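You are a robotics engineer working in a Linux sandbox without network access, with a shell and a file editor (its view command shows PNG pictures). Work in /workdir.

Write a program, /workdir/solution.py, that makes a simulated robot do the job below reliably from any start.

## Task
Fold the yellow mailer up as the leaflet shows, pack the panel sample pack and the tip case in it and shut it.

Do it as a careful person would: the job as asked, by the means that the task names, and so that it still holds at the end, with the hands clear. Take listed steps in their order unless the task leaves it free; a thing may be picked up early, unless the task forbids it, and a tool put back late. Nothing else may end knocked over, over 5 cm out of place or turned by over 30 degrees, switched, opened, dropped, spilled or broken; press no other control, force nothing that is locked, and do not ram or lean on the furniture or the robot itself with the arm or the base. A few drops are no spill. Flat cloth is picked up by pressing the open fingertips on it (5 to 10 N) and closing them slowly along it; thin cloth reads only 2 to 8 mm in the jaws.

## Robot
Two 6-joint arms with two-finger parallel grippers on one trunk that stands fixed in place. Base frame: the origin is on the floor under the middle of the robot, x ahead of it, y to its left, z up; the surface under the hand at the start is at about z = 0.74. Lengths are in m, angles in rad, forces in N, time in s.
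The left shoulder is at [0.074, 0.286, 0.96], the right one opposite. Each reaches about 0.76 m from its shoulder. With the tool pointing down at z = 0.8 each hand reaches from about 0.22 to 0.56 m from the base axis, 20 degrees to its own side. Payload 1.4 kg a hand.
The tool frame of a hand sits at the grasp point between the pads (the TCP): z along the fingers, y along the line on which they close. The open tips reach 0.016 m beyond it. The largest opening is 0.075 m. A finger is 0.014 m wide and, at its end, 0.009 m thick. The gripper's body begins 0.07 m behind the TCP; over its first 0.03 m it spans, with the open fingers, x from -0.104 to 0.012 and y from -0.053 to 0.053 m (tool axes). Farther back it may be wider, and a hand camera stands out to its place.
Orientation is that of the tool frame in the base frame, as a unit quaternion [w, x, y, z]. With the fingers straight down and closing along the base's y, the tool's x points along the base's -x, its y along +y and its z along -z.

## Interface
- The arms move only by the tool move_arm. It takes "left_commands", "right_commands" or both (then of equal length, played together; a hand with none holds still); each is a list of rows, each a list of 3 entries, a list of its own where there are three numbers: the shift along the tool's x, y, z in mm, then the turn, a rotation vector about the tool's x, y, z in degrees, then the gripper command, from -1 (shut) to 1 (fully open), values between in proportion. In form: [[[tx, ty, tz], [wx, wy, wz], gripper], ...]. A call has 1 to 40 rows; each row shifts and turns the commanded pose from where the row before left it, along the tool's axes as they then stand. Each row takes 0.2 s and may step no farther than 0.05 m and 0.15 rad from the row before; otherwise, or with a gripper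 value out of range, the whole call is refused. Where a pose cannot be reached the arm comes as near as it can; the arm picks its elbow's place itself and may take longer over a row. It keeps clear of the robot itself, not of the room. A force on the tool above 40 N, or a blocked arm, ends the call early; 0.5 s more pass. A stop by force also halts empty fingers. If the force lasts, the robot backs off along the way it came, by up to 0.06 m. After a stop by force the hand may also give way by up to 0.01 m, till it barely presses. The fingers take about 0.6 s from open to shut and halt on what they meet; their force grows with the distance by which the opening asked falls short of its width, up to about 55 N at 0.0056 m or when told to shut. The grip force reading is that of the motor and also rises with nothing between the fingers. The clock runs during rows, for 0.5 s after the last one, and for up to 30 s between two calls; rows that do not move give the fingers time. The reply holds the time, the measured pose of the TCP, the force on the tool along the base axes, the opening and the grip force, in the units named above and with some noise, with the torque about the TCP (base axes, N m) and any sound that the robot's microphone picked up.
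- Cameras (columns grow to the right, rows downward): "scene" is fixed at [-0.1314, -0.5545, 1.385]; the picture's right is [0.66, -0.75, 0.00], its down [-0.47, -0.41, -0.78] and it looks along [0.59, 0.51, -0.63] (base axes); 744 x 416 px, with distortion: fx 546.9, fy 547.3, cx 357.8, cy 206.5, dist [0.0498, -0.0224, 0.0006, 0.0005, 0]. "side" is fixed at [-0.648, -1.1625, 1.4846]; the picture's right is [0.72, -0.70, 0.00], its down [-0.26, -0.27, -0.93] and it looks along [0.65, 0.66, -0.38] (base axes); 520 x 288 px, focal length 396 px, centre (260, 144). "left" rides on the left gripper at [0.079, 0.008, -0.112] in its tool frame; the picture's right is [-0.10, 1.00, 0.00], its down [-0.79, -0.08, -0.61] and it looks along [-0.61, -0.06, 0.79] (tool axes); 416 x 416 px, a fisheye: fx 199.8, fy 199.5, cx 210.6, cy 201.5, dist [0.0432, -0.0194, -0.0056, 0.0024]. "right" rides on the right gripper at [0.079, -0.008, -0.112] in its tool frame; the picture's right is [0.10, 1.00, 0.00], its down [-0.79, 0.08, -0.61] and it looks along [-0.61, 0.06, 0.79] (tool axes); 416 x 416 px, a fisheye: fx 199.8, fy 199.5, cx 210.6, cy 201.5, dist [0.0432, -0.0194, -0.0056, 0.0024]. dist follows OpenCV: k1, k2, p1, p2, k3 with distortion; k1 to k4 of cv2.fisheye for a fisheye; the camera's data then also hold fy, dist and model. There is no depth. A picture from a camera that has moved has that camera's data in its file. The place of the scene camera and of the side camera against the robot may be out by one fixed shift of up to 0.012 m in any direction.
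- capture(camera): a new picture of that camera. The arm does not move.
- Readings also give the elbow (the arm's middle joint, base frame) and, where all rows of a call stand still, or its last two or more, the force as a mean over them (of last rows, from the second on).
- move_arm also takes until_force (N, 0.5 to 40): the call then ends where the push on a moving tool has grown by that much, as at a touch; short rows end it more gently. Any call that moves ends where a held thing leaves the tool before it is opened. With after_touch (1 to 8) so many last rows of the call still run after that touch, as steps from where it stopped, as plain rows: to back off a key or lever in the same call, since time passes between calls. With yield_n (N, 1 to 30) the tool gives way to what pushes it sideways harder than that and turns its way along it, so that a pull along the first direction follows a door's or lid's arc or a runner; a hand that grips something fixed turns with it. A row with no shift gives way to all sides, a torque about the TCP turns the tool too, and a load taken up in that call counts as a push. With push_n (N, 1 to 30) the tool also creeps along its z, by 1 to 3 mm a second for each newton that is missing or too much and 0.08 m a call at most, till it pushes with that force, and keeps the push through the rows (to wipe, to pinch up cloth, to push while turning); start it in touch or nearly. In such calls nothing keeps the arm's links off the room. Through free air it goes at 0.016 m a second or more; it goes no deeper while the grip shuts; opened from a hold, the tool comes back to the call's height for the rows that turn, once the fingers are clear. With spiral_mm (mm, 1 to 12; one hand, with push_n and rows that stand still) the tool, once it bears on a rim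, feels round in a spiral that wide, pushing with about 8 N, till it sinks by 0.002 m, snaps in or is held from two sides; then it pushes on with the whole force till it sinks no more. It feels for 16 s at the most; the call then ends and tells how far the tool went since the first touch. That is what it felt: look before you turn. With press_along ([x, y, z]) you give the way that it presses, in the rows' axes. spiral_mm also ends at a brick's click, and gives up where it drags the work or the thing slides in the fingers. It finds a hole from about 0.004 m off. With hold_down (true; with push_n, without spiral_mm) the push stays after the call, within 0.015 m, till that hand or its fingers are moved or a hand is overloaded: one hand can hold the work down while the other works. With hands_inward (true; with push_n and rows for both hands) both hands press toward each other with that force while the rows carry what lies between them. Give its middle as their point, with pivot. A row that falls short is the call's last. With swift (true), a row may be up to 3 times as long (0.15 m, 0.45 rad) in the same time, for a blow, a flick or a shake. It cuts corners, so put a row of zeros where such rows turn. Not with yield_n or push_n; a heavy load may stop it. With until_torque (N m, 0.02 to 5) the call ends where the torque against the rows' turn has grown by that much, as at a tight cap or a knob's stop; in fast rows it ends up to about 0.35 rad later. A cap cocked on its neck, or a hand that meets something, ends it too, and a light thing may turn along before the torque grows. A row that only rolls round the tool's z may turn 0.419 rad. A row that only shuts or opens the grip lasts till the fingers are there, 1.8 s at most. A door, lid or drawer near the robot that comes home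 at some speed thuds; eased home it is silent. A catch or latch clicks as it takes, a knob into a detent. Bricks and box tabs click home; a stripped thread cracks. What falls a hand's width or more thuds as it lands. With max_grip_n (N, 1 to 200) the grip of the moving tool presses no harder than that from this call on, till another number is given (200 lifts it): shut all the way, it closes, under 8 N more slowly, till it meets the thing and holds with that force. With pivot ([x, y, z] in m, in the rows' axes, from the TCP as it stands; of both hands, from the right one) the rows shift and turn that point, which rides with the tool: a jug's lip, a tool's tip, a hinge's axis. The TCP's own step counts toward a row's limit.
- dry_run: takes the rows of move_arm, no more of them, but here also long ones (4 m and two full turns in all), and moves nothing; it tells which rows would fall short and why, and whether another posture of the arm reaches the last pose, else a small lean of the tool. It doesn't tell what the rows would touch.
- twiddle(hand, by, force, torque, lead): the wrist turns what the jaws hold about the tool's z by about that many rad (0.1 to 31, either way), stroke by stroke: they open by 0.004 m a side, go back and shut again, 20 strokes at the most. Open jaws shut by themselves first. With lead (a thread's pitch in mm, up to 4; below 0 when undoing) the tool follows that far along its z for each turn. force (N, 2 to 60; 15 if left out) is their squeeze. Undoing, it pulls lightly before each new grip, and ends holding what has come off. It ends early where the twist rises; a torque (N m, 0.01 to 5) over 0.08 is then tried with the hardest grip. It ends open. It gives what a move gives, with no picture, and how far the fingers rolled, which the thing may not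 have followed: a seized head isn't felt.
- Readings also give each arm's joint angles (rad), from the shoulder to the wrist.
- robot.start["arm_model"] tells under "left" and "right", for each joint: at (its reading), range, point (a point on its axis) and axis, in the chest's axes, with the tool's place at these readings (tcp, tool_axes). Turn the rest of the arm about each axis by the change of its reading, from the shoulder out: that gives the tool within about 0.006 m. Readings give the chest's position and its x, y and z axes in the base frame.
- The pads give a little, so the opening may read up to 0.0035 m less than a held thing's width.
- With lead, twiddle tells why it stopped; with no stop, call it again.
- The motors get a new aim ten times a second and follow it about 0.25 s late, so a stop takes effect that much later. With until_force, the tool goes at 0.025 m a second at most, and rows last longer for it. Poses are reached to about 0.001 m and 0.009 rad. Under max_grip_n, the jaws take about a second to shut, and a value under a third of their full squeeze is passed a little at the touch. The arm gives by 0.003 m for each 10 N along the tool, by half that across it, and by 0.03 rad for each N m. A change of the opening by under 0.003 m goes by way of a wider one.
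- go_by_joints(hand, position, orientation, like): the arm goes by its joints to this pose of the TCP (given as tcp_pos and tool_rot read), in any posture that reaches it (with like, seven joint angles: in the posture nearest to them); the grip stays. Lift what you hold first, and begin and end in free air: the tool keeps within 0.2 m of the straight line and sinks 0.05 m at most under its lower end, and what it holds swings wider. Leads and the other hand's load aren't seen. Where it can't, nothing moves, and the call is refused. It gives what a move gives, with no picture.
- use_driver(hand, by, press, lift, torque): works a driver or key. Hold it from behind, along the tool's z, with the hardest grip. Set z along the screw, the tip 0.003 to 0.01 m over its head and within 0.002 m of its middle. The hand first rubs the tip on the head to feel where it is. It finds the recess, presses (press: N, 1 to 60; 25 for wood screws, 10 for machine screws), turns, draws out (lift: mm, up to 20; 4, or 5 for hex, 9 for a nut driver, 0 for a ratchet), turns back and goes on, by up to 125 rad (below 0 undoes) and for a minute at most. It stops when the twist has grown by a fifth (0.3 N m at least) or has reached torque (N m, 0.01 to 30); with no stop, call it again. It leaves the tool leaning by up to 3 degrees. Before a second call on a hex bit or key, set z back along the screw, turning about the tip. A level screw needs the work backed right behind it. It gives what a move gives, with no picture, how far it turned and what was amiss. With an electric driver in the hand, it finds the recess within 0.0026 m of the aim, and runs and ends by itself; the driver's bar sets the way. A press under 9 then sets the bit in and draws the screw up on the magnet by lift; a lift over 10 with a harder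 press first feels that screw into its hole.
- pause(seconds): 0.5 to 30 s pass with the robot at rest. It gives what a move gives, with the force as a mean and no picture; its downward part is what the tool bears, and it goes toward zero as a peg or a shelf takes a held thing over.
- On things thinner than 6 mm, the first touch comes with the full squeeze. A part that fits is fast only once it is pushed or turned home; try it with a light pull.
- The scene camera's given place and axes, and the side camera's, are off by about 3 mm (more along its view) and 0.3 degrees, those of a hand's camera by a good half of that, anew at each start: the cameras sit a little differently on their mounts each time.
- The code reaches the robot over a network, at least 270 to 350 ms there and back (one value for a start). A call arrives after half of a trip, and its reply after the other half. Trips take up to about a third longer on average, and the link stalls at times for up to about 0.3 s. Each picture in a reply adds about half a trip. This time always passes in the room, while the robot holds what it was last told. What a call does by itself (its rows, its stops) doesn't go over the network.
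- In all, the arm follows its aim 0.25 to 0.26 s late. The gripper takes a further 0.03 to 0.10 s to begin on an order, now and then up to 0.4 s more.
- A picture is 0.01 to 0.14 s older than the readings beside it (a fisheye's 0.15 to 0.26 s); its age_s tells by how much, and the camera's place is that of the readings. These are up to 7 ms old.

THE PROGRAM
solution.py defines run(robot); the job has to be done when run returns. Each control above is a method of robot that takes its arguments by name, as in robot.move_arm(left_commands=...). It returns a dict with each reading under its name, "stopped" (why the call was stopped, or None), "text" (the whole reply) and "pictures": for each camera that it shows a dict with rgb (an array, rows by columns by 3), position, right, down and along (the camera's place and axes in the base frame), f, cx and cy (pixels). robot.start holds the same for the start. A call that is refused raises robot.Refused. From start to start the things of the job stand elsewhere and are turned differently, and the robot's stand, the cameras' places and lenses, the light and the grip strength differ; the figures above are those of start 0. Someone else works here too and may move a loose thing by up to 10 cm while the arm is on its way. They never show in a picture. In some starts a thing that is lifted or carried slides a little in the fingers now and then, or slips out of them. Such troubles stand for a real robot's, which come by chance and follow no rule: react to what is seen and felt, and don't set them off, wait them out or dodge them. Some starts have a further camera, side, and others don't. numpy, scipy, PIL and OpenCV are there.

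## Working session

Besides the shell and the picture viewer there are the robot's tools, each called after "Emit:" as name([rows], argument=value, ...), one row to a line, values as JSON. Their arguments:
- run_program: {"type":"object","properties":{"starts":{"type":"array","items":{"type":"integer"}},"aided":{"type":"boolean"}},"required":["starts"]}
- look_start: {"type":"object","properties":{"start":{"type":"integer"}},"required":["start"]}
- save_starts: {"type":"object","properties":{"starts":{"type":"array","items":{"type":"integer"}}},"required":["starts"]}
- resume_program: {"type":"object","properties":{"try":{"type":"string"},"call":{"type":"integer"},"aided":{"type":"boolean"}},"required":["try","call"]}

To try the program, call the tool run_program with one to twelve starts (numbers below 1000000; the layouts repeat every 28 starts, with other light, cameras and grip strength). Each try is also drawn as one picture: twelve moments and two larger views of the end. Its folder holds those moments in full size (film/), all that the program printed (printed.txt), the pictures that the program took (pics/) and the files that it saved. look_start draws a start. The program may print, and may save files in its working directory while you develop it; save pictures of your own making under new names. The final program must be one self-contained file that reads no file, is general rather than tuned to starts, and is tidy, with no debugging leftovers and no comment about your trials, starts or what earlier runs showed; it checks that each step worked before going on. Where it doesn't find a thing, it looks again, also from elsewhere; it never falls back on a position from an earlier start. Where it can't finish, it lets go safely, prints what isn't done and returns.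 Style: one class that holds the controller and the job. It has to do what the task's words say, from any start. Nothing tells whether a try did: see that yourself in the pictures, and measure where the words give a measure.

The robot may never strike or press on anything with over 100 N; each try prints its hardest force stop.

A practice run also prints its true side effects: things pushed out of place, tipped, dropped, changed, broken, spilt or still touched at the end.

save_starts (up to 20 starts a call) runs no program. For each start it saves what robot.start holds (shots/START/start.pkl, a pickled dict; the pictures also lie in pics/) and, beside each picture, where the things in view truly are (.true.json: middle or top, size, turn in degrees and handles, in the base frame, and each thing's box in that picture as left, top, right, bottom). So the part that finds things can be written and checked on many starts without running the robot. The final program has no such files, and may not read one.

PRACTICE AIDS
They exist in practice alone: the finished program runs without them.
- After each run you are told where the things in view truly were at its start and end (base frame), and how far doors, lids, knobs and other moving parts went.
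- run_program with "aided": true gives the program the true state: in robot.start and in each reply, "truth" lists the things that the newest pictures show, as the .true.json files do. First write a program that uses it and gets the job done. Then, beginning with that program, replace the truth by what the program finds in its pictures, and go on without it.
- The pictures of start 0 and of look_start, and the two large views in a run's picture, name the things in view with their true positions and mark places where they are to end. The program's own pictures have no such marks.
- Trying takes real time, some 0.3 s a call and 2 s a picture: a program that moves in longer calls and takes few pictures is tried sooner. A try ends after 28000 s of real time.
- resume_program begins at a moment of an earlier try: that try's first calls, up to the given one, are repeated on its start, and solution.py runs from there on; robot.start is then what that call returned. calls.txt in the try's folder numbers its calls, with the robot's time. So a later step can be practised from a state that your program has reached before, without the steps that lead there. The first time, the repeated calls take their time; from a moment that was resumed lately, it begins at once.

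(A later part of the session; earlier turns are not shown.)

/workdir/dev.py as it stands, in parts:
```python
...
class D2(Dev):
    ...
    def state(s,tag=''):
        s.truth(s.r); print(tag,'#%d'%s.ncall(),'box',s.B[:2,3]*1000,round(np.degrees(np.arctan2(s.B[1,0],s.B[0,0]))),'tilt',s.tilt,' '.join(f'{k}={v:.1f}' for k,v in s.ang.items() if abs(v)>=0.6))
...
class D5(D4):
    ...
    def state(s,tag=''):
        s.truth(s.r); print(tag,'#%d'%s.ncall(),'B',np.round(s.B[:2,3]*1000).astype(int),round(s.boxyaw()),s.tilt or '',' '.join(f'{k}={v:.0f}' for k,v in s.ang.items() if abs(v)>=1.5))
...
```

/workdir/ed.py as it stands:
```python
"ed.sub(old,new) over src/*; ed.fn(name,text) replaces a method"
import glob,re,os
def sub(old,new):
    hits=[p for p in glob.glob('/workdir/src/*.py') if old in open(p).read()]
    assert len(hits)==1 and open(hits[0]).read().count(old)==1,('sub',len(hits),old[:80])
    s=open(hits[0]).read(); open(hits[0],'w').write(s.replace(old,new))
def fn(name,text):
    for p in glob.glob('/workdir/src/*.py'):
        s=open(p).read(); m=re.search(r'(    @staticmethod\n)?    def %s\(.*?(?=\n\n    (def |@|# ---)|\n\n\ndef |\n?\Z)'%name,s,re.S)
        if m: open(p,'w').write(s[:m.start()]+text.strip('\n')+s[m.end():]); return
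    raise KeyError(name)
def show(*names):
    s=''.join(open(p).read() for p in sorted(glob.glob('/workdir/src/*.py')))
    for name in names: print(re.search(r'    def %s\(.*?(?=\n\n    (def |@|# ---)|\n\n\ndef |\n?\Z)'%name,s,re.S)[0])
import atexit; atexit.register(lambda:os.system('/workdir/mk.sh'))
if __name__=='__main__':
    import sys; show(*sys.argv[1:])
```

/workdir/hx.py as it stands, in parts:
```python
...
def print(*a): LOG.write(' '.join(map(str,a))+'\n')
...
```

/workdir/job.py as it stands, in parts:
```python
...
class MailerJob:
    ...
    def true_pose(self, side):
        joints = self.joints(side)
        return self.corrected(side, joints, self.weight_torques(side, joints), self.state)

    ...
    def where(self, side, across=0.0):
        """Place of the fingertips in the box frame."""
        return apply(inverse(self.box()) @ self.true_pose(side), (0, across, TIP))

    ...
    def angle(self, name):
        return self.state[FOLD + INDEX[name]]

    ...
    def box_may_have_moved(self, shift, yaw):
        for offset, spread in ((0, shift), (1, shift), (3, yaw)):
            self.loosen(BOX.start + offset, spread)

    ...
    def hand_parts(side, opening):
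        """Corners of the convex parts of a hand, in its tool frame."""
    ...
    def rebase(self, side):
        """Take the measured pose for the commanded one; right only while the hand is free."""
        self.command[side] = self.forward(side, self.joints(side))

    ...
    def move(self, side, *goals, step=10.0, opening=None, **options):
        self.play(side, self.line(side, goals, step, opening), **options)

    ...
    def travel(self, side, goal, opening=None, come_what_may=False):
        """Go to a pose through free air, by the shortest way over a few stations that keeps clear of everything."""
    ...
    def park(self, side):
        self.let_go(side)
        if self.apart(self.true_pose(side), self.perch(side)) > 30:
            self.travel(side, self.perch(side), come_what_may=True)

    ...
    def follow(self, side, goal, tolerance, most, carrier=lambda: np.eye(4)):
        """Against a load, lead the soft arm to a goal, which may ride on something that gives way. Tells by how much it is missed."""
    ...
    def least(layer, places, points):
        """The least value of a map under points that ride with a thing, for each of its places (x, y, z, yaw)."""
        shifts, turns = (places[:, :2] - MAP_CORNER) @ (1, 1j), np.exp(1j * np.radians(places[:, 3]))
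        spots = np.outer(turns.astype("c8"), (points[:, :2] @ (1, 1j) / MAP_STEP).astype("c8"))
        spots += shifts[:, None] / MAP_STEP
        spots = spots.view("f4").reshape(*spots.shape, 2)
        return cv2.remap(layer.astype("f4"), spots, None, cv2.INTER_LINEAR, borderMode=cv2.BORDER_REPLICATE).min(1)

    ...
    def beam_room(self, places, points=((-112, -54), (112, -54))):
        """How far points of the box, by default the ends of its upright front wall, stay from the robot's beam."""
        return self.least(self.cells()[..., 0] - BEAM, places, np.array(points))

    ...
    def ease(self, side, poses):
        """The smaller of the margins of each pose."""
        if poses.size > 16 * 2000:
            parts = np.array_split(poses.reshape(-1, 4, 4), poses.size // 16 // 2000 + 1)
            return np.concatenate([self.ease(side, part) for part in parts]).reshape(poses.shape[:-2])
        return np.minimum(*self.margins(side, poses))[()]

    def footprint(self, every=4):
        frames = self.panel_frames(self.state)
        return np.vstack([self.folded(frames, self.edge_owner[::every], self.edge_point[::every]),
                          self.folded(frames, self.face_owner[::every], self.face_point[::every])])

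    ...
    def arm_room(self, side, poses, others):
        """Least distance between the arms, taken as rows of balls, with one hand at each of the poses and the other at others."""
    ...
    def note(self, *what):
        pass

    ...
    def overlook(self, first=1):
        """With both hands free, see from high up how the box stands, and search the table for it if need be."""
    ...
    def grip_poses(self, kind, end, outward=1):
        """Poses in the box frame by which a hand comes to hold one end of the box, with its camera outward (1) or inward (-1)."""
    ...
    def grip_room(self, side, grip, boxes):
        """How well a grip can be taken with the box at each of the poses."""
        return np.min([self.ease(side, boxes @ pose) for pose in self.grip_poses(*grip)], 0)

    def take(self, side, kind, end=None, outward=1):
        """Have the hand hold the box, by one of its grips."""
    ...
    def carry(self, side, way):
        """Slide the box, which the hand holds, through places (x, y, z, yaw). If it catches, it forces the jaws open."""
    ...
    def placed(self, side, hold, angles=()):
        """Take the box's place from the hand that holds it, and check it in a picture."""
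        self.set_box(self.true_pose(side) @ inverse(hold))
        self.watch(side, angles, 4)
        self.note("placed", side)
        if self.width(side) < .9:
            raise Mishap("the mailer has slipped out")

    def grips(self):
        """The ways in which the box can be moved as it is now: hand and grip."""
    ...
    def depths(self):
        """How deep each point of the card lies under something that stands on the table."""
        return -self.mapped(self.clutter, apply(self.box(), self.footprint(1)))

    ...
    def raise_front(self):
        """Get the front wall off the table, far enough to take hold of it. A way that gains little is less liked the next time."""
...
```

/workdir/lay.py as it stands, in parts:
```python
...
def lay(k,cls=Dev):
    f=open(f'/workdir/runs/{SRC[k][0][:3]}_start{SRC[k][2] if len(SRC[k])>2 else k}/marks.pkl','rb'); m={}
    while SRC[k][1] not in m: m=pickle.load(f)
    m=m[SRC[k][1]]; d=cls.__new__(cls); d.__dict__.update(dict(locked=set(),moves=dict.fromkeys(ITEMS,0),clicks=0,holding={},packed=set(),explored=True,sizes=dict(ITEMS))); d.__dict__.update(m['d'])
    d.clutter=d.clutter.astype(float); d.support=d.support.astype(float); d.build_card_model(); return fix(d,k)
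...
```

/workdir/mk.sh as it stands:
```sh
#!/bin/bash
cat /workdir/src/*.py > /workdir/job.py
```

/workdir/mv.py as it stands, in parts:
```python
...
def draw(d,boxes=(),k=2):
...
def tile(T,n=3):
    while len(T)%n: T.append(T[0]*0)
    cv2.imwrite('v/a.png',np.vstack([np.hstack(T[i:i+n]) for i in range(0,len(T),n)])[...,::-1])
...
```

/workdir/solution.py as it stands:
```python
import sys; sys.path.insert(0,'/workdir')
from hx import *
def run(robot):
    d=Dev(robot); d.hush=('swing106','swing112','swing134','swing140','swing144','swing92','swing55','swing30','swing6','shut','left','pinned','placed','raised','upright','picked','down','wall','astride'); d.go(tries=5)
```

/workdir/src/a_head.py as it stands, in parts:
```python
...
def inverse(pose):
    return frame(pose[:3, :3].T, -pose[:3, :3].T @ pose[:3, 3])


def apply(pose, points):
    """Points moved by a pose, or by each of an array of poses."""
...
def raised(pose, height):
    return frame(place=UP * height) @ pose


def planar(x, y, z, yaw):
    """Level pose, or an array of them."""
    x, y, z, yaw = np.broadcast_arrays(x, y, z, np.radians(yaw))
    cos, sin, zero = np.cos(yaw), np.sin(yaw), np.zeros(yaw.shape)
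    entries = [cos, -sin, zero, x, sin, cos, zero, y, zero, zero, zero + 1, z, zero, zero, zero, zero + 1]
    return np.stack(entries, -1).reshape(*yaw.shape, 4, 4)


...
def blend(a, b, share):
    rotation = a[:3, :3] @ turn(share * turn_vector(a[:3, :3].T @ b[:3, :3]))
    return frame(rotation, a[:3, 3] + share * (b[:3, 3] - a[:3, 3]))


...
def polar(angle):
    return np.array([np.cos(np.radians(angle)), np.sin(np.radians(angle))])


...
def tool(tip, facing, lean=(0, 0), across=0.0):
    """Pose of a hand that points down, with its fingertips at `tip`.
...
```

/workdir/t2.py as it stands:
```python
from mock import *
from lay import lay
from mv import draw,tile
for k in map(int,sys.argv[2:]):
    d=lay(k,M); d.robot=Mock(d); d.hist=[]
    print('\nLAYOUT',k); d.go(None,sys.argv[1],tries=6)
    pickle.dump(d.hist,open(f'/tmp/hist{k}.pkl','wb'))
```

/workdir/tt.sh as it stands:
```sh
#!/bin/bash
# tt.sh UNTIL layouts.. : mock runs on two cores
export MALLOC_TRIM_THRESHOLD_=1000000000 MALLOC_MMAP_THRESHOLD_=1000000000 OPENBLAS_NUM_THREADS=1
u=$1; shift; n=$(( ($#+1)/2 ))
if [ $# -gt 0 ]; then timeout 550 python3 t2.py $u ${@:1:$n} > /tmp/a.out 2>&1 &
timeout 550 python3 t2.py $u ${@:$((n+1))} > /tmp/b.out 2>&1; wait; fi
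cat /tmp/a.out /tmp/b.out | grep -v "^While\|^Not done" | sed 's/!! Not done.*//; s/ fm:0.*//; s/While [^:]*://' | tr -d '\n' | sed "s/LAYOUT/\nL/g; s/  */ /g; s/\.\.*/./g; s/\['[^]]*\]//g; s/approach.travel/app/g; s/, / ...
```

```bash
cd /workdir && echo "{**{k:('090','rfw') for k in (23,9,12)},**{k:('091','rfw') for k in (3,4,1,26,21,17,22,24,6,10,11,14)}}" > src.txt && cat mv.py | head -30 && cat > q.py <<'EOF'
from lay import *
T=[]
for k in (3,4,5,15,1,26):
    d=lay(k); im=np.ascontiguousarray(draw(d)); cv2.putText(im,str(k)+' %.0f'%d.depths().max(),(5,20),0,.7,(255,255,255),2); T.append(im)
tile(T,3)
EOF
python3 q.py
```

```text
"map views: mv.py RUN mark"
from hx import *
def load(path,mark):
    m=marks(path)[mark]; d=Dev.__new__(Dev); d.sizes=dict(ITEMS); d.__dict__.update(copy.deepcopy(m['d'])); d.build_card_model(); d.m=m; d.robot=types.SimpleNamespace(ang=m['ang'],things=m['things'],n=m['n']); return d
def draw(d,boxes=(),k=2):
    im=np.zeros(d.clutter.shape+(3,),'u1'); im[d.support>0]=(90,120,100); im[d.clutter<0]=(200,200,200); im=cv2.resize(im,None,fx=k,fy=k,interpolation=0)
    px=lambda q:np.int32(((np.asarray(q)[...,:2]-MAP_CORNER)/MAP_STEP+.5)*k)
    for n,o in d.walls: t=np.array([-n[1],n[0]]); cv2.line(im,px(n*o+t*2000),px(n*o-t*2000),(255,0,255))
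    for nm,P in d.items.items(): cv2.fillPoly(im,[px(apply(P,np.array([(1,1,0),(-1,1,0),(-1,-1,0),(1,-1,0)])*ITEMS[nm]/2))],(255,0,0) if nm[0]=='t' else (0,0,255))
    for st,col in ((d.state,(255,220,0)),*boxes):
        F=d.panel_frames(st)
        for i,pn in enumerate(PANELS.values()): cv2.polylines(im,[px(apply(d.box(st)@F[i],np.c_[pn[3],np.zeros(len(pn[3]))]))],True,col)
    cv2.line(im,px((165,-440)),px((165,440)),(0,255,255))
    return np.ascontiguousarray(im.transpose(1,0,2)[::-1,::-1])
def tile(T,n=3):
    while len(T)%n: T.append(T[0]*0)
    cv2.imwrite('v/a.png',np.vstack([np.hstack(T[i:i+n]) for i in range(0,len(T),n)])[...,::-1])
if __name__=='__main__':
    T=[]
    for mark in sys.argv[2:]:
      for p in sorted(glob.glob(f'runs/{sys.argv[1]}*')):
        d=load(p,mark); T.append(draw(d)); o=p[5:]+' '+mark
        for nm,P in d.items.items():
            t=d.m['things']['tip case' if nm[0]=='t' else 'panel sample pack']; g=getattr(d,'gauge',np.zeros(4))
            o+=f" {nm} {P[:2,3]+g[:2]-np.array(t['centre'][:2])*1000} {(np.degrees(np.arctan2(P[1,0],P[0,0]))-t['yaw']+90)%180-90:.0f}"
        print(o,[(round(np.degrees(np.arctan2(n[1],n[0]))),round(v)) for n,v in d.walls])
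    tile(T)
```

View /workdir/v/a.png

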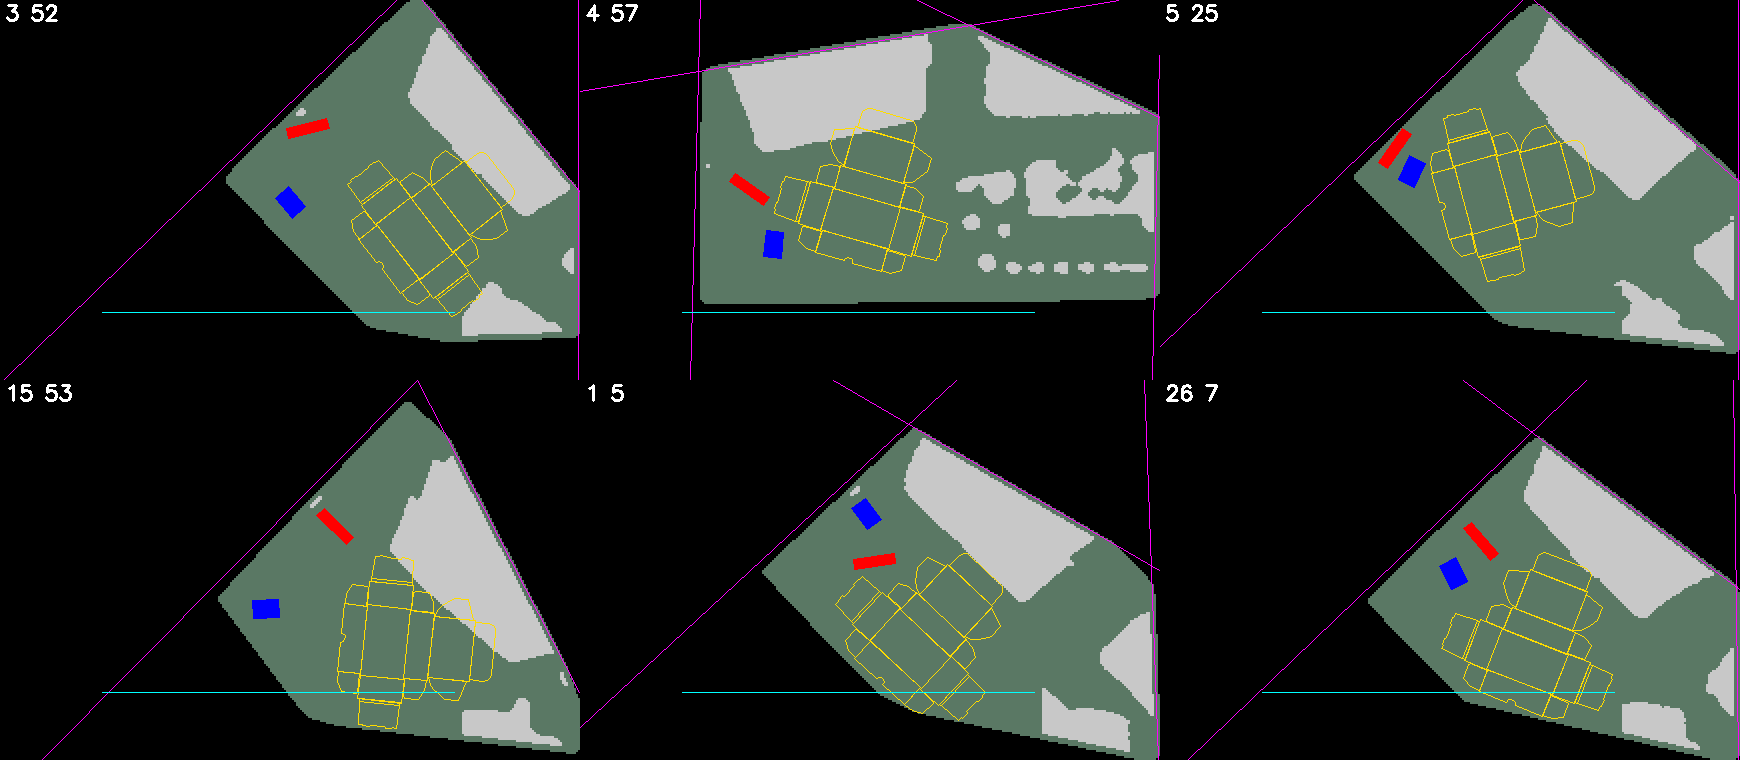

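```bash
cd /workdir && cat > e_.py <<'EOF'
from ed import *
fn('pull_out','''
    def stand_foot(self):
        """The foot of the thing that the card lies under: its point over the card, its two ends, and the way out from under it."""
        spot = apply(self.box(), self.footprint(1))[self.depths() > 10].mean(0)[:2]
        labels = ndimage.label(self.clutter < 0)[0]
        thing = labels == labels[tuple(np.rint((spot - MAP_CORNER) / MAP_STEP).astype(int)[::-1])]
        corners = cv2.approxPolyDP(cv2.convexHull(cv2.findNonZero(thing.astype("u1"))), 3, True)[:, 0] * MAP_STEP + MAP_CORNER
        sides = [(a, b, np.array([b[1] - a[1], a[0] - b[0]])) for a, b in zip(corners, np.roll(corners, -1, 0))]
        a, b, out = max(sides, key=lambda side: side[2] @ (self.state[BOX][:2] - side[0]))
        out = out / np.linalg.norm(out)
        spot = spot + out * (out @ (a - spot))
        ends = sorted((a, b), key=lambda end: -np.linalg.norm(end - spot))
        return [np.r_[point, self.state[BOX][2]] for point in (spot, *ends)], np.r_[out, 0]

    def pull_out(self):
        """Draw the blank from under the leaflet's stand. If it is wedged, the stand comes along and has to be levered off."""
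        if self.angle("front") < 31:
            return self.raise_front()
        self.trapped = self.trapped or (*self.stand_foot(), self.state[BOX].copy())
        (spot, *ends), out, home = self.trapped
        places, flat = home + np.outer(np.arange(0, 160, 10), (*out, 0)), self.footprint(1)
        reach = {grip: self.grip_room(*grip, planar(*places.T)) for grip in self.grips()}
        count = np.argmax(np.minimum(np.max(list(reach.values()), 0), 3) + np.minimum(self.least(self.clutter, places, flat), 25) / 3)
        now = np.linalg.norm(places - self.state[BOX], axis=1).argmin()
        if now < count - 1:
            hand, grip = max(reach, key=lambda grip: reach[grip][now:count + 1].min())
            self.take(hand, *grip)
            self.carry(hand, places[now + 1:count + 1])
        for _ in range(3):
            for end in ends:
                length = np.linalg.norm(end - spot)
                self.push_stand(spot + np.outer(np.linspace(min(length - 25, 200), 50, 7), end - spot) / length, out, 10 * count)
            if self.push_stand(spot[None], out, 10 * count):
                self.trapped = ()
                return self.overlook()

    def push_stand(self, points, out, drawn):
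        """While one hand holds the blank, push the stand back to the first of some points that is in reach. Tells whether it got there."""
        def stroke(side, point):
            bearing = np.degrees(np.arctan2(*(self.arms[side]["points"][0] - point)[1::-1]))
            spots = point + UP * 13 + np.array([out * (drawn + 35) + UP * 50, out * (drawn + 35), out * -14])
            poses = np.array([[tool(spot, bearing + swing, lean * polar(bearing)) for spot in spots]
                              for lean in (20, 28, 36, 44, 52) for swing in range(-90, 91, 30)])
            rooms = self.ease(side, poses).min(1)
            return min(rooms.max(), 8), poses[np.argmax(np.minimum(rooms, 20))]

        plans = []
        for rank, point in enumerate(points):
            for hand, grip in self.grips():
                room, poses = stroke(-hand, point)
                held = self.box() @ self.grip_poses(*grip)[-1]
                room = min(room, self.grip_room(hand, grip, self.box()), self.arm_room(-hand, poses, held).min() - 50)
                skew = np.linalg.norm(np.cross(point - held[:3, 3], out)[2])
                plans.append((10 * room - 8 * rank - skew / 6 + 10 * (self.holding.get(hand) == grip), len(plans), hand, grip, poses))
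        merit, _, hand, grip, (above, start, end) = max(plans)
        self.take(hand, *grip)
        hold, missed = inverse(self.box()) @ self.true_pose(hand), np.inf
        self.travel(-hand, above, 0)
        self.move(-hand, start)
        self.lead[-hand] = np.zeros(3)
        with contextlib.suppress(Mishap):
            missed = self.follow(-hand, end, 6, 35)
        given = np.linalg.norm((self.true_pose(hand) @ inverse(hold) - self.box())[:2, 3])
        self.note("pushed %.0f given %.0f merit %.0f" % (missed, given, merit), -hand)
        self.rebase(-hand)
        self.move(-hand, blend(self.true_pose(-hand), start, .7), raised(start, 60), step=15, slack=30)
        self.park(-hand)
        self.box_may_have_moved(10, 10)
        self.placed(hand, hold)
        return missed + given < 20
''')
EOF
python3 e_.py; V=1 W=1500 ./tt.sh fb 3 4 5 15;  W=500 ./tt.sh sl 21 26 17 22
```

```text
L 3fm rfw rfw2 fb c+ !! the front is out of the left hand's reach.fb2 !! the low front is out of the left hand's reach.fb3 !! the low front is out of the left hand's reach.fb4 !! the low front is out of the left hand's reach.fb5 !! the low front is out of the left hand's reach.fb6 !! the low front is out of the left hand's reach.end 
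L 4fm rfw rfw2 rfw3 fb c+ [1 push_stand/grip_front plate:-6@[44,-69,6]]<pushed 0 given 0 merit -144> [1 park/let_go plate:-7@[44,-70,20]]<pushed 0 given 0 merit -67><pushed 0 given 0 merit -92>end 
L 5fm rfw rfw2 fb c+ <pushed 0 given 0 merit 35><pushed 0 given 0 merit 73><pushed 0 given 0 merit 73>end 
L 15fm rfw rfw2 fb c+ !! the front is out of the left hand's reach.fb2 !! the low front is out of the left hand's reach.fb3 !! the low front is out of the left hand's reach.fb4 !! the low front is out of the left hand's reach.fb5 !! the low front is out of the left hand's reach.fb6 !! the low front is out of the left hand's reach.end 


L 21.rfw2 rfw3 .c+ c+ c+ c+ .c+ . [-1 fold_ear/push_ear room:-19@[-106,-77,26]].c- .c- .c+ .c- .c- .c+ .c+ .
L 26. nudge 1 box [131. 98.] -143 -109rfw2 nudge 1 box [119. 105.] -109 -102rfw3 nudge -1 box [-144. -55.] -102 38rfw4 rfw5 . nudge 1 box [134. 93.] -121 -12 nudge 1 box [134. 81.] -12 95c+ [1 crease_back/let_go plate:-9@[-78,-73,17]].<lack 16><lack 17>c+ .c- .c- .c+ .c+ .c+ .c- .c+ .c+ .
L 17.rfw2 .c+ c+ .c+ <lack 14>.c- .c- .c+ . nudge 1 item [-21. -13.] -450 -42ptc2 <lack 13>ptc3 c- .c- <lack 24>.<lack 13>c- .c- .c- .c+ .
L 22.rfw2 .<lack 21>c+ c+ .c+ .c- .c- .c+ .c- .c- .c- .c+ .
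```

```bash
cd /workdir && cat > e_.py <<'EOF'
from ed import *
sub('''        count = np.argmax(np.minimum(np.max(list(reach.values()), 0), 3) + np.minimum(self.least(self.clutter, places, flat), 25) / 3)
''','''        pusher = min(HAND, key=lambda side: np.linalg.norm(self.arms[side]["points"][0] - spot))
        held = np.minimum(np.max([rooms for (hand, _), rooms in reach.items() if hand != pusher], 0), self.beam_room(places))
        count = np.argmax(np.minimum(held, 3) + np.minimum(self.least(self.clutter, places, flat), 25) / 3)
''')
sub('''        self.trapped = self.trapped or (*self.stand_foot(), self.state[BOX].copy())
''','''        self.trapped = self.trapped or (*self.stand_foot(), self.state[BOX].copy())
        self.note("foot %s" % (self.trapped,))
''')
EOF
python3 e_.py; V=1 W=1500 ./tt.sh fb 3 4 5 15; V=1 W=2500 ./tt.sh frbe 21
```

```text
L 3fm rfw rfw2 fb foot ([array([ 496.5,-520. ,740.9]),array([ 690. ,-330. ,740.9]),array([ 415. ,-600. ,740.9])],array([-0.7,0.7,0. ]),array([ 350.9,-340.1,740.9,-141.9]))c+ !! the front is out of the left hand's reach.fb2 foot ([array([ 496.5,-520. ,740.9]),array([ 690. ,-330. ,740.9]),array([ 415. ,-600. ,740.9])],array([-0.7,0.7,0. ]),array([ 350.9,-340.1,740.9,-141.9]))!! the low front is out of the left hand's reach.fb3 foot ([array([ 496.5,-520. ,740.9]),array([ 690. ,-330. ,740.9]),array([ 415. ,-600. ,740.9])],array([-0.7,0.7,0. ]),array([ 350.9,-340.1,740.9,-141.9]))!! the low front is out of the left hand's reach.fb4 foot ([array([ 496.5,-520. ,740.9]),array([ 690. ,-330. ,740.9]),array([ 415. ,-600. ,740.9])],array([-0.7,0.7,0. ]),array([ 350.9,-340.1,740.9,-141.9]))!! the low front is out of the left hand's reach.fb5 foot ([array([ 496.5,-520. ,740.9]),array([ 690. ,-330. ,740.9]),array([ 415. ,-600.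 ,740.9])],array([-0.7,0.7,0. ]),array([ 350.9,-340.1,740.9,-141.9]))!! the low front is out of the left hand's reach.fb6 foot ([array([ 496.5,-520. ,740.9]),array([ 690. ,-330. ,740.9]),array([ 415. ,-600. ,740.9])],array([-0.7,0.7,0. ]),array([ 350.9,-340.1,740.9,-141.9]))!! the low front is out of the left hand's reach.end 
L 4fm rfw rfw2 rfw3 fb foot ([array([624.2,-24.2,743.1]),array([570. ,240. ,743.1]),array([ 650. ,-150. ,743.1])],array([-1. ,-0.2,0. ]),array([ 400.6,-4.7,743.1,-106.2]))c- <pushed 0 given 0 merit -52><pushed 0 given 0 merit 32><pushed 0 given 0 merit -93>end 
L 5fm rfw rfw2 fb foot ([array([ 570.1,-344.4,738.5]),array([ 450. ,-500. ,738.5]),array([ 585. ,-325. ,738.5])],array([-0.8,0.6,0. ]),array([ 461. ,-112.8,738.5,-164.7]))c+ <pushed 0 given 0 merit 35><pushed 0 given 0 merit 73><pushed 0 given 0 merit 73>end 
L 15fm rfw rfw2 fb foot ([array([ 357.8,-454. ,714.2]),array([ 520. ,-280. ,714.2]),array([ 245. ,-575. ,714.2])],array([-0.7,0.7,0. ]),array([ 291.9,-267.1,714.2,-185.9]))c+ !! the front is out of the left hand's reach.fb2 foot ([array([ 357.8,-454. ,714.2]),array([ 520. ,-280. ,714.2]),array([ 245. ,-575. ,714.2])],array([-0.7,0.7,0. ]),array([ 291.9,-267.1,714.2,-185.9]))!! the low front is out of the left hand's reach.fb3 foot ([array([ 357.8,-454. ,714.2]),array([ 520. ,-280. ,714.2]),array([ 245. ,-575. ,714.2])],array([-0.7,0.7,0. ]),array([ 291.9,-267.1,714.2,-185.9]))!! the low front is out of the left hand's reach.fb4 foot ([array([ 357.8,-454. ,714.2]),array([ 520. ,-280. ,714.2]),array([ 245. ,-575. ,714.2])],array([-0.7,0.7,0. ]),array([ 291.9,-267.1,714.2,-185.9]))!! the low front is out of the left hand's reach.fb5 foot ([array([ 357.8,-454. ,714.2]),array([ 520. ,-280. ,714.2]),array([ 245. ,-575. ,714.2])],array([-0.7,0.7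,0. ]),array([ 291.9,-267.1,714.2,-185.9]))!! the low front is out of the left hand's reach.fb6 foot ([array([ 357.8,-454. ,714.2]),array([ 520. ,-280. ,714.2]),array([ 245. ,-575. ,714.2])],array([-0.7,0.7,0. ]),array([ 291.9,-267.1,714.2,-185.9]))!! the low front is out of the left hand's reach.end 


L 21fm rfw rfw2 rfw3 fb fbw stage tip case 46 [395. 90.]c+ stage sample pack 24 [ 275. -480.]c+ stage tip case 38 [ 230. -390.]c+ room book 7 [ 317. -181. 741. -56.]c+ room front 29 [ 362. -160. 741. -86.]ffw room front 29 [ 362. -160. 741. -86.]flbe stage tip case 26 [ 200. -405.]c+ room ears 13 [ 328. -225. 741. -93.]flfe [-1 fold_ear/push_ear room:-19@[-106,-77,26]]frbe c- room ears 17 [354. -25. 741. -86.]end 
```

```bash
cd /workdir && cat > q.py <<'EOF'
from lay import *
from dg import why
for k in (3,15,4):
    d=lay(k); d.state[FOLD+1]=53
    (spot,*ends),out=d.stand_foot(); home=d.state[BOX]
    places=home+np.outer(np.arange(0,160,10),(*out,0))
    print(k,'beam',d.beam_room(places).round()); print('clut',d.least(d.clutter,places,d.footprint(1)).round())
    for g in d.grips(): print(g,d.grip_room(*g,planar(*places.T)).round())
EOF
python3 q.py | cut -c1-130
```

```text
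3 beam [ 57.  50.  43.  36.  29.  22.  15.   8.   1.  -6. -13. -20. -27. -34. -41. -48.]
clut [-53. -43. -33. -23. -13.  -3.   6.   9.  13.  18.  25.  32.  39.  47.  54.  61.]
(-1, ('front', -1, 1)) [-191. -172. -154. -136. -118. -100.  -82.  -64.  -49.  -40.  -32.  -23.   -8.  -12.  -13.  -13.]
(-1, ('front', -1, -1)) [-172. -154. -135. -117.  -98.  -79.  -61.  -47.  -38.  -29.  -20.    2.   12.   13.   13.   13.]
(-1, ('front', 1, 1)) [-231. -214. -197. -180. -163. -146. -129. -112.  -95.  -78.  -62.  -49.  -40.  -32.  -27.  -27.]
(-1, ('front', 1, -1)) [-274. -257. -241. -225. -208. -192. -176. -160. -144. -128. -113.  -97.  -82.  -66.  -52.  -44.]
(1, ('front', -1, 1)) [ -72.  -76.  -79.  -83.  -87.  -91.  -95. -100. -104. -109. -114. -119. -124. -129. -126. -125.]
(1, ('front', -1, -1)) [75. 76. 77. 74. 67. 60. 53. 46. 39. 32. 25. 18. 13. 13. 13. 13.]
(1, ('front', 1, 1)) [ -2.  -2.  -2.  -2.  -2.  -2.  -9. -14. -21. -25. -33. -41. -45. -47. -45. -49.]
(1, ('front', 1, -1)) [ -23.  -27.  -31.  -36.  -41.  -47.  -54.  -61.  -70.  -79.  -90. -101. -114. -127. -118. -117.]
15 beam [ 14.   7.  -1.  -8. -15. -23. -30. -37. -44. -52. -59. -67. -74. -81. -88. -96.]
clut [-52. -42. -33. -22. -13.  -2.  12.  21.  18.  13.  11.  10.  13.  18.  23.  29.]
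(-1, ('front', -1, 1)) [-82. -64. -49. -40. -31. -22. -16. -15. -14. -13. -12. -11. -12. -19. -23. -31.]
(-1, ('front', -1, -1)) [-154. -135. -117.  -98.  -80.  -61.  -48.  -38.  -29.  -20.    1.    8.    0.   -4.  -12.  -14.]
(-1, ('front', 1, 1)) [-28. -28. -28. -28. -28. -28. -28. -28. -28. -28. -30. -37. -41. -49. -53. -53.]
(-1, ('front', 1, -1)) [-45. -49. -49. -49. -51. -51. -51. -51. -51. -51. -51. -51. -51. -51. -51. -53.]
(1, ('front', -1, 1)) [-84. -80. -76. -72. -69. -64. -60. -56. -52. -47. -43. -38. -33. -29. -24. -31.]
(1, ('front', -1, -1)) [ 44.  44.  48.  55.  57.  50.  42.  35.  28.  21.  13.   6.  -1.  -6. -13. -14.]
(1, ('front', 1, 1)) [-28. -28. -28. -28. -28. -28. -28. -28. -28. -28. -30. -37. -41. -49. -53. -53.]
(1, ('front', 1, -1)) [-45. -49. -49. -49. -51. -51. -51. -51. -51. -51. -51. -51. -51. -51. -51. -51.]
4 beam [146. 136. 126. 116. 106.  97.  87.  77.  67.  57.  48.  38.  28.  18.   8.  -1.]
clut [-58. -48. -38. -28. -18.  -9.   3.  14.  24.  34.  44.  53.  58.  60.  55.  51.]
(-1, ('front', -1, 1)) [ 70.  72.  66.  56.  46.  37.  27.  17.   7.  -3.  -6. -11. -11. -11. -20. -24.]
(-1, ('front', -1, -1)) [ 20.  17.  15.  12.  10.   7.   4.   1.  -2.  -5.  -9. -12. -16. -20. -24. -28.]
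(-1, ('front', 1, 1)) [-20. -22. -25. -27. -30. -33. -36. -39. -42. -45. -48. -51. -54. -57. -60. -63.]
(-1, ('front', 1, -1)) [ 40.  41.  31.  21.  12.   2.  -8. -18. -20. -22. -22. -22. -22. -22. -22. -22.]
(1, ('front', -1, 1)) [ -87.  -88.  -90.  -92.  -94.  -96.  -98. -100. -102. -104. -107. -109. -112. -114. -117. -119.]
(1, ('front', -1, -1)) [  2.  10.  16.  21.  25.  29.  32.  36.  32.  23.  13.   3.  -7. -17. -22. -22.]
(1, ('front', 1, 1)) [ 68.  65.  56.  46.  36.  26.  16.   7.  -3. -12. -22. -24. -24. -24. -24. -24.]
(1, ('front', 1, -1)) [ -68.  -70.  -72.  -74.  -76.  -79.  -81.  -84.  -87.  -90.  -93.  -97. -100. -104. -108. -112.]
```

```bash
cd /workdir && cat > e_.py <<'EOF'
from ed import *
sub('''        held = np.minimum(np.max([rooms for (hand, _), rooms in reach.items() if hand != pusher], 0), self.beam_room(places))
''','''        held = np.max([rooms for (hand, _), rooms in reach.items() if hand != pusher], 0)
        held = np.minimum(held, 3) + np.minimum(self.beam_room(places), 0) / 2
''')
sub('''count = np.argmax(np.minimum(held, 3) + np.minimum''','''count = np.argmax(held + np.minimum''')
sub('''        self.note("foot %s" % (self.trapped,))
''','')
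sub('''                room = min(room, self.grip_room(hand, grip, self.box()), self.arm_room(-hand, poses, held).min() - 50)
''','''                if rank < 9 and self.grip_room(hand, grip, self.box()) > -5: self.note("plan %d %s %.0f %.0f %s" % (rank, (hand, grip[1:]), room, self.grip_room(hand, grip, self.box()), self.arm_room(-hand, poses, held).round()))
                room = min(room, self.grip_room(hand, grip, self.box()), self.arm_room(-hand, poses, held).min() - 50)
''')
EOF
python3 e_.py; V=1 python3 t2.py fb 4 3 2>&1 | grep -v "plan [1245]" | cut -c1-100 | head -60
```

```text
LAYOUT 4
fm rfw rfw2 rfw3 fb c-     plan 0 (-1, (-1, 1)) 8 7 [-72. -90. -25.]
    plan 0 (-1, (-1, -1)) 8 -2 [-52. -47.   8.]
    plan 0 (1, (-1, -1)) 8 32 [  5. -15.  88.]
    plan 0 (1, (1, 1)) 8 -3 [ 69.  63. 175.]
    plan 3 (-1, (-1, 1)) 8 7 [-39. -44.  15.]
    plan 3 (-1, (-1, -1)) 8 -2 [-13. -30.  50.]
    plan 3 (1, (-1, -1)) 8 32 [-68. -76.  -6.]
    plan 3 (1, (1, 1)) 8 -3 [ 15.  14. 109.]
    plan 6 (-1, (-1, 1)) 8 7 [ 7.  2. 56.]
    plan 6 (-1, (-1, -1)) 8 -2 [30. 21. 91.]
    plan 6 (1, (-1, -1)) 8 32 [-68. -68. -41.]
    plan 6 (1, (1, 1)) 8 -3 [ -9. -24.  73.]
<pushed 0 given 0 merit -52>    plan 0 (-1, (-1, 1)) 8 7 [ 89.  92. 186.]
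    plan 0 (-1, (-1, -1)) 8 -2 [119. 127. 205.]
    plan 0 (1, (-1, -1)) -25 32 [-69. -71. -70.]
    plan 0 (1, (1, 1)) -25 -3 [-29. -29.  22.]
    plan 3 (-1, (-1, 1)) 8 7 [ 72.  69. 120.]
    plan 3 (-1, (-1, -1)) 8 -2 [104.  89. 146.]
    plan 3 (1, (-1, -1)) -18 32 [-37. -67. -31.]
    plan 3 (1, (1, 1)) -18 -3 [46. 43. 81.]
    plan 6 (-1, (-1, 1)) 8 7 [ 54.  38. 104.]
    plan 6 (-1, (-1, -1)) 8 -2 [ 76.  57. 122.]
    plan 6 (1, (-1, -1)) -10 32 [-53. -82. -55.]
    plan 6 (1, (1, 1)) -10 -3 [ -6. -10.  59.]
<pushed 0 given 0 merit 32>    plan 0 (-1, (-1, 1)) 8 7 [41. 28. 83.]
    plan 0 (-1, (-1, -1)) 8 -2 [ 55.  43. 111.]
    plan 0 (1, (-1, -1)) 3 32 [-75. -66. -44.]
    plan 0 (1, (1, 1)) 3 -3 [ -4. -20.  77.]
<pushed 0 given 0 merit -93>!! Not done: freeing the blank, folding the back wall, folding the front
Not done: freeing the blank, folding the back wall, folding the front wall, folding the le
end  fm:0 rfw:3 fb:1

LAYOUT 3
fm rfw rfw2 fb c+     plan 0 (-1, (-1, -1)) 8 2 [-10. -12.  86.]
    plan 0 (1, (-1, -1)) -312 18 [-48. -42. -25.]
    plan 3 (-1, (-1, -1)) 8 2 [ -1.  -3. 101.]
    plan 3 (1, (-1, -1)) -328 18 [-77. -73. -56.]
    plan 6 (-1, (-1, -1)) 8 2 [ 42.  28. 136.]
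    plan 6 (1, (-1, -1)) -355 18 [-33. -28. -50.]
<pushed 0 given 0 merit -276>    plan 0 (-1, (-1, -1)) 8 2 [ 91.  66. 188.]
    plan 0 (1, (-1, -1)) -433 18 [ -6. -32. -38.]
    plan 3 (-1, (-1, -1)) 8 2 [ 83.  58. 182.]
    plan 3 (1, (-1, -1)) -420 18 [-13. -45. -35.]
    plan 6 (-1, (-1, -1)) 8 2 [ 77.  51. 174.]
    plan 6 (1, (-1, -1)) -408 18 [-18. -57. -30.]
<pushed 0 given 0 merit -2>    plan 0 (-1, (-1, -1)) 8 2 [ 54.  38. 154.]
    plan 0 (1, (-1, -1)) -379 18 [-17. -55. -28.]
<pushed 0 given 0 merit -121> [-1 recover/let_go j3:-9@[-67, -73, 145]]
!! Not done: freeing the blank, folding the back wall, folding the front wall, folding the left back
Not done: freeing the blank, folding the back wall, folding the front wall, folding the le
end  fm:0 rfw:2 fb:1
```

```bash
cd /workdir && cat > e_.py <<'EOF'
from ed import *
import re
s=open('src/f_hold.py').read()
a=s.index('        def stroke(side, point):'); b=s.index('        merit, _, hand, grip, (above, start, end) = max(plans)')
sub(s[a:b],'''        plans = []
        for hand, grip in self.grips():
            reach, held = self.grip_room(hand, grip, self.box()), self.box() @ self.grip_poses(*grip)[-1]
            for rank, point in enumerate(points):
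                bearing = np.degrees(np.arctan2(*(self.arms[-hand]["points"][0] - point)[1::-1]))
                spots = point + UP * 13 + np.array([out * (drawn + 15) + UP * 50, out * (drawn + 15), out * -14])
                strokes = np.array([[tool(spot, bearing + swing, lean * polar(bearing + aside)) for spot in spots]
                                    for lean in (15, 25, 35, 45) for aside in (-40, 0, 40) for swing in range(-90, 91, 30)])
                overhang = (apply(strokes[:, 2], np.vstack(self.hand_parts(-hand, 0))) - spots[2]) @ (out + UP * .3)
                rooms = np.minimum.reduce([self.ease(-hand, strokes).min(1), self.arm_room(-hand, strokes, held).min(1) / 2 - 20, overhang.min(1) + 25])
                skew = abs(np.cross(point - held[:3, 3], out)[2])
                merit = 10 * min(rooms.max(), reach + 5, 8) - 8 * rank - skew / 6 + 10 * (self.holding.get(hand) == grip)
                plans.append((merit, len(plans), hand, grip, strokes[rooms.argmax()]))
''')
sub('''"pushed %.0f given %.0f merit %.0f" % (missed, given, merit)''','''"pushed %.0f given %.0f merit %.0f %s" % (missed, given, merit, self.where(-hand).round())''')
EOF
python3 e_.py; V=1 W=700 ./tt.sh fb 3 4 5; python3 ed.py hand_parts
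```

```text
L 3fm rfw rfw2 fb c+ <pushed 0 given 0 merit 26 [-92. 346. 13.]><pushed 0 given 0 merit 48 [ 71. 365. 13.]><pushed 0 given 0 merit 63 [-17. 355. 13.]> [-1 recover/let_go j3:-9@[-67,-73,145]]end 
L 4fm rfw rfw2 rfw3 fb c- <pushed 0 given 0 merit -2 [-264. 210. 13.]><pushed 0 given 0 merit 40 [ 4. 351. 13.]><pushed 0 given 0 merit 67 [-87. 303. 13.]>end 
L 5fm rfw rfw2 fb c+ <pushed 0 given 0 merit 35 [ 54. 407. 13.]><pushed 0 given 0 merit 73 [-82. 303. 13.]><pushed 0 given 0 merit 73 [-83. 303. 13.]>end 

    def hand_parts(side, opening):
        """Corners of the convex parts of a hand, in its tool frame."""
        def slabs(*levels):
            return np.array([(x, y, z) for xs, ys, z in levels for x in xs for y in ys], float)
        parts = []
        for sign in (1, -1):
            near, mid, far = (sign * (opening / 2 + np.array([0, t])) for t in (5, 17, 23))
            parts.append(slabs(((-7, 6), near, TIP), ((-45, 10), mid, -35)))
            parts.append(slabs(((-45, 10), mid, -35), ((-85, 12), far, -68)))
        parts.append(slabs(((-104, 12), (-53, 53), -70), ((-104, 12), (-53, 53), -100)))
        parts.append(slabs(((-76, -12), (-32, 32), -100), ((-76, -12), (-32, 32), -215)))
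        lens = (-8 * side - 14, -8 * side + 14)
        parts.append(slabs(((-20, 96), lens, -105), ((-20, 96), lens, -138)))
        return parts
```

```bash
cd /workdir && sed -i 's/d.go(tries=5)/d.go(tries=5,fb=1)/' solution.py && cp -r src old/src_092
```

```text
(no output)
```

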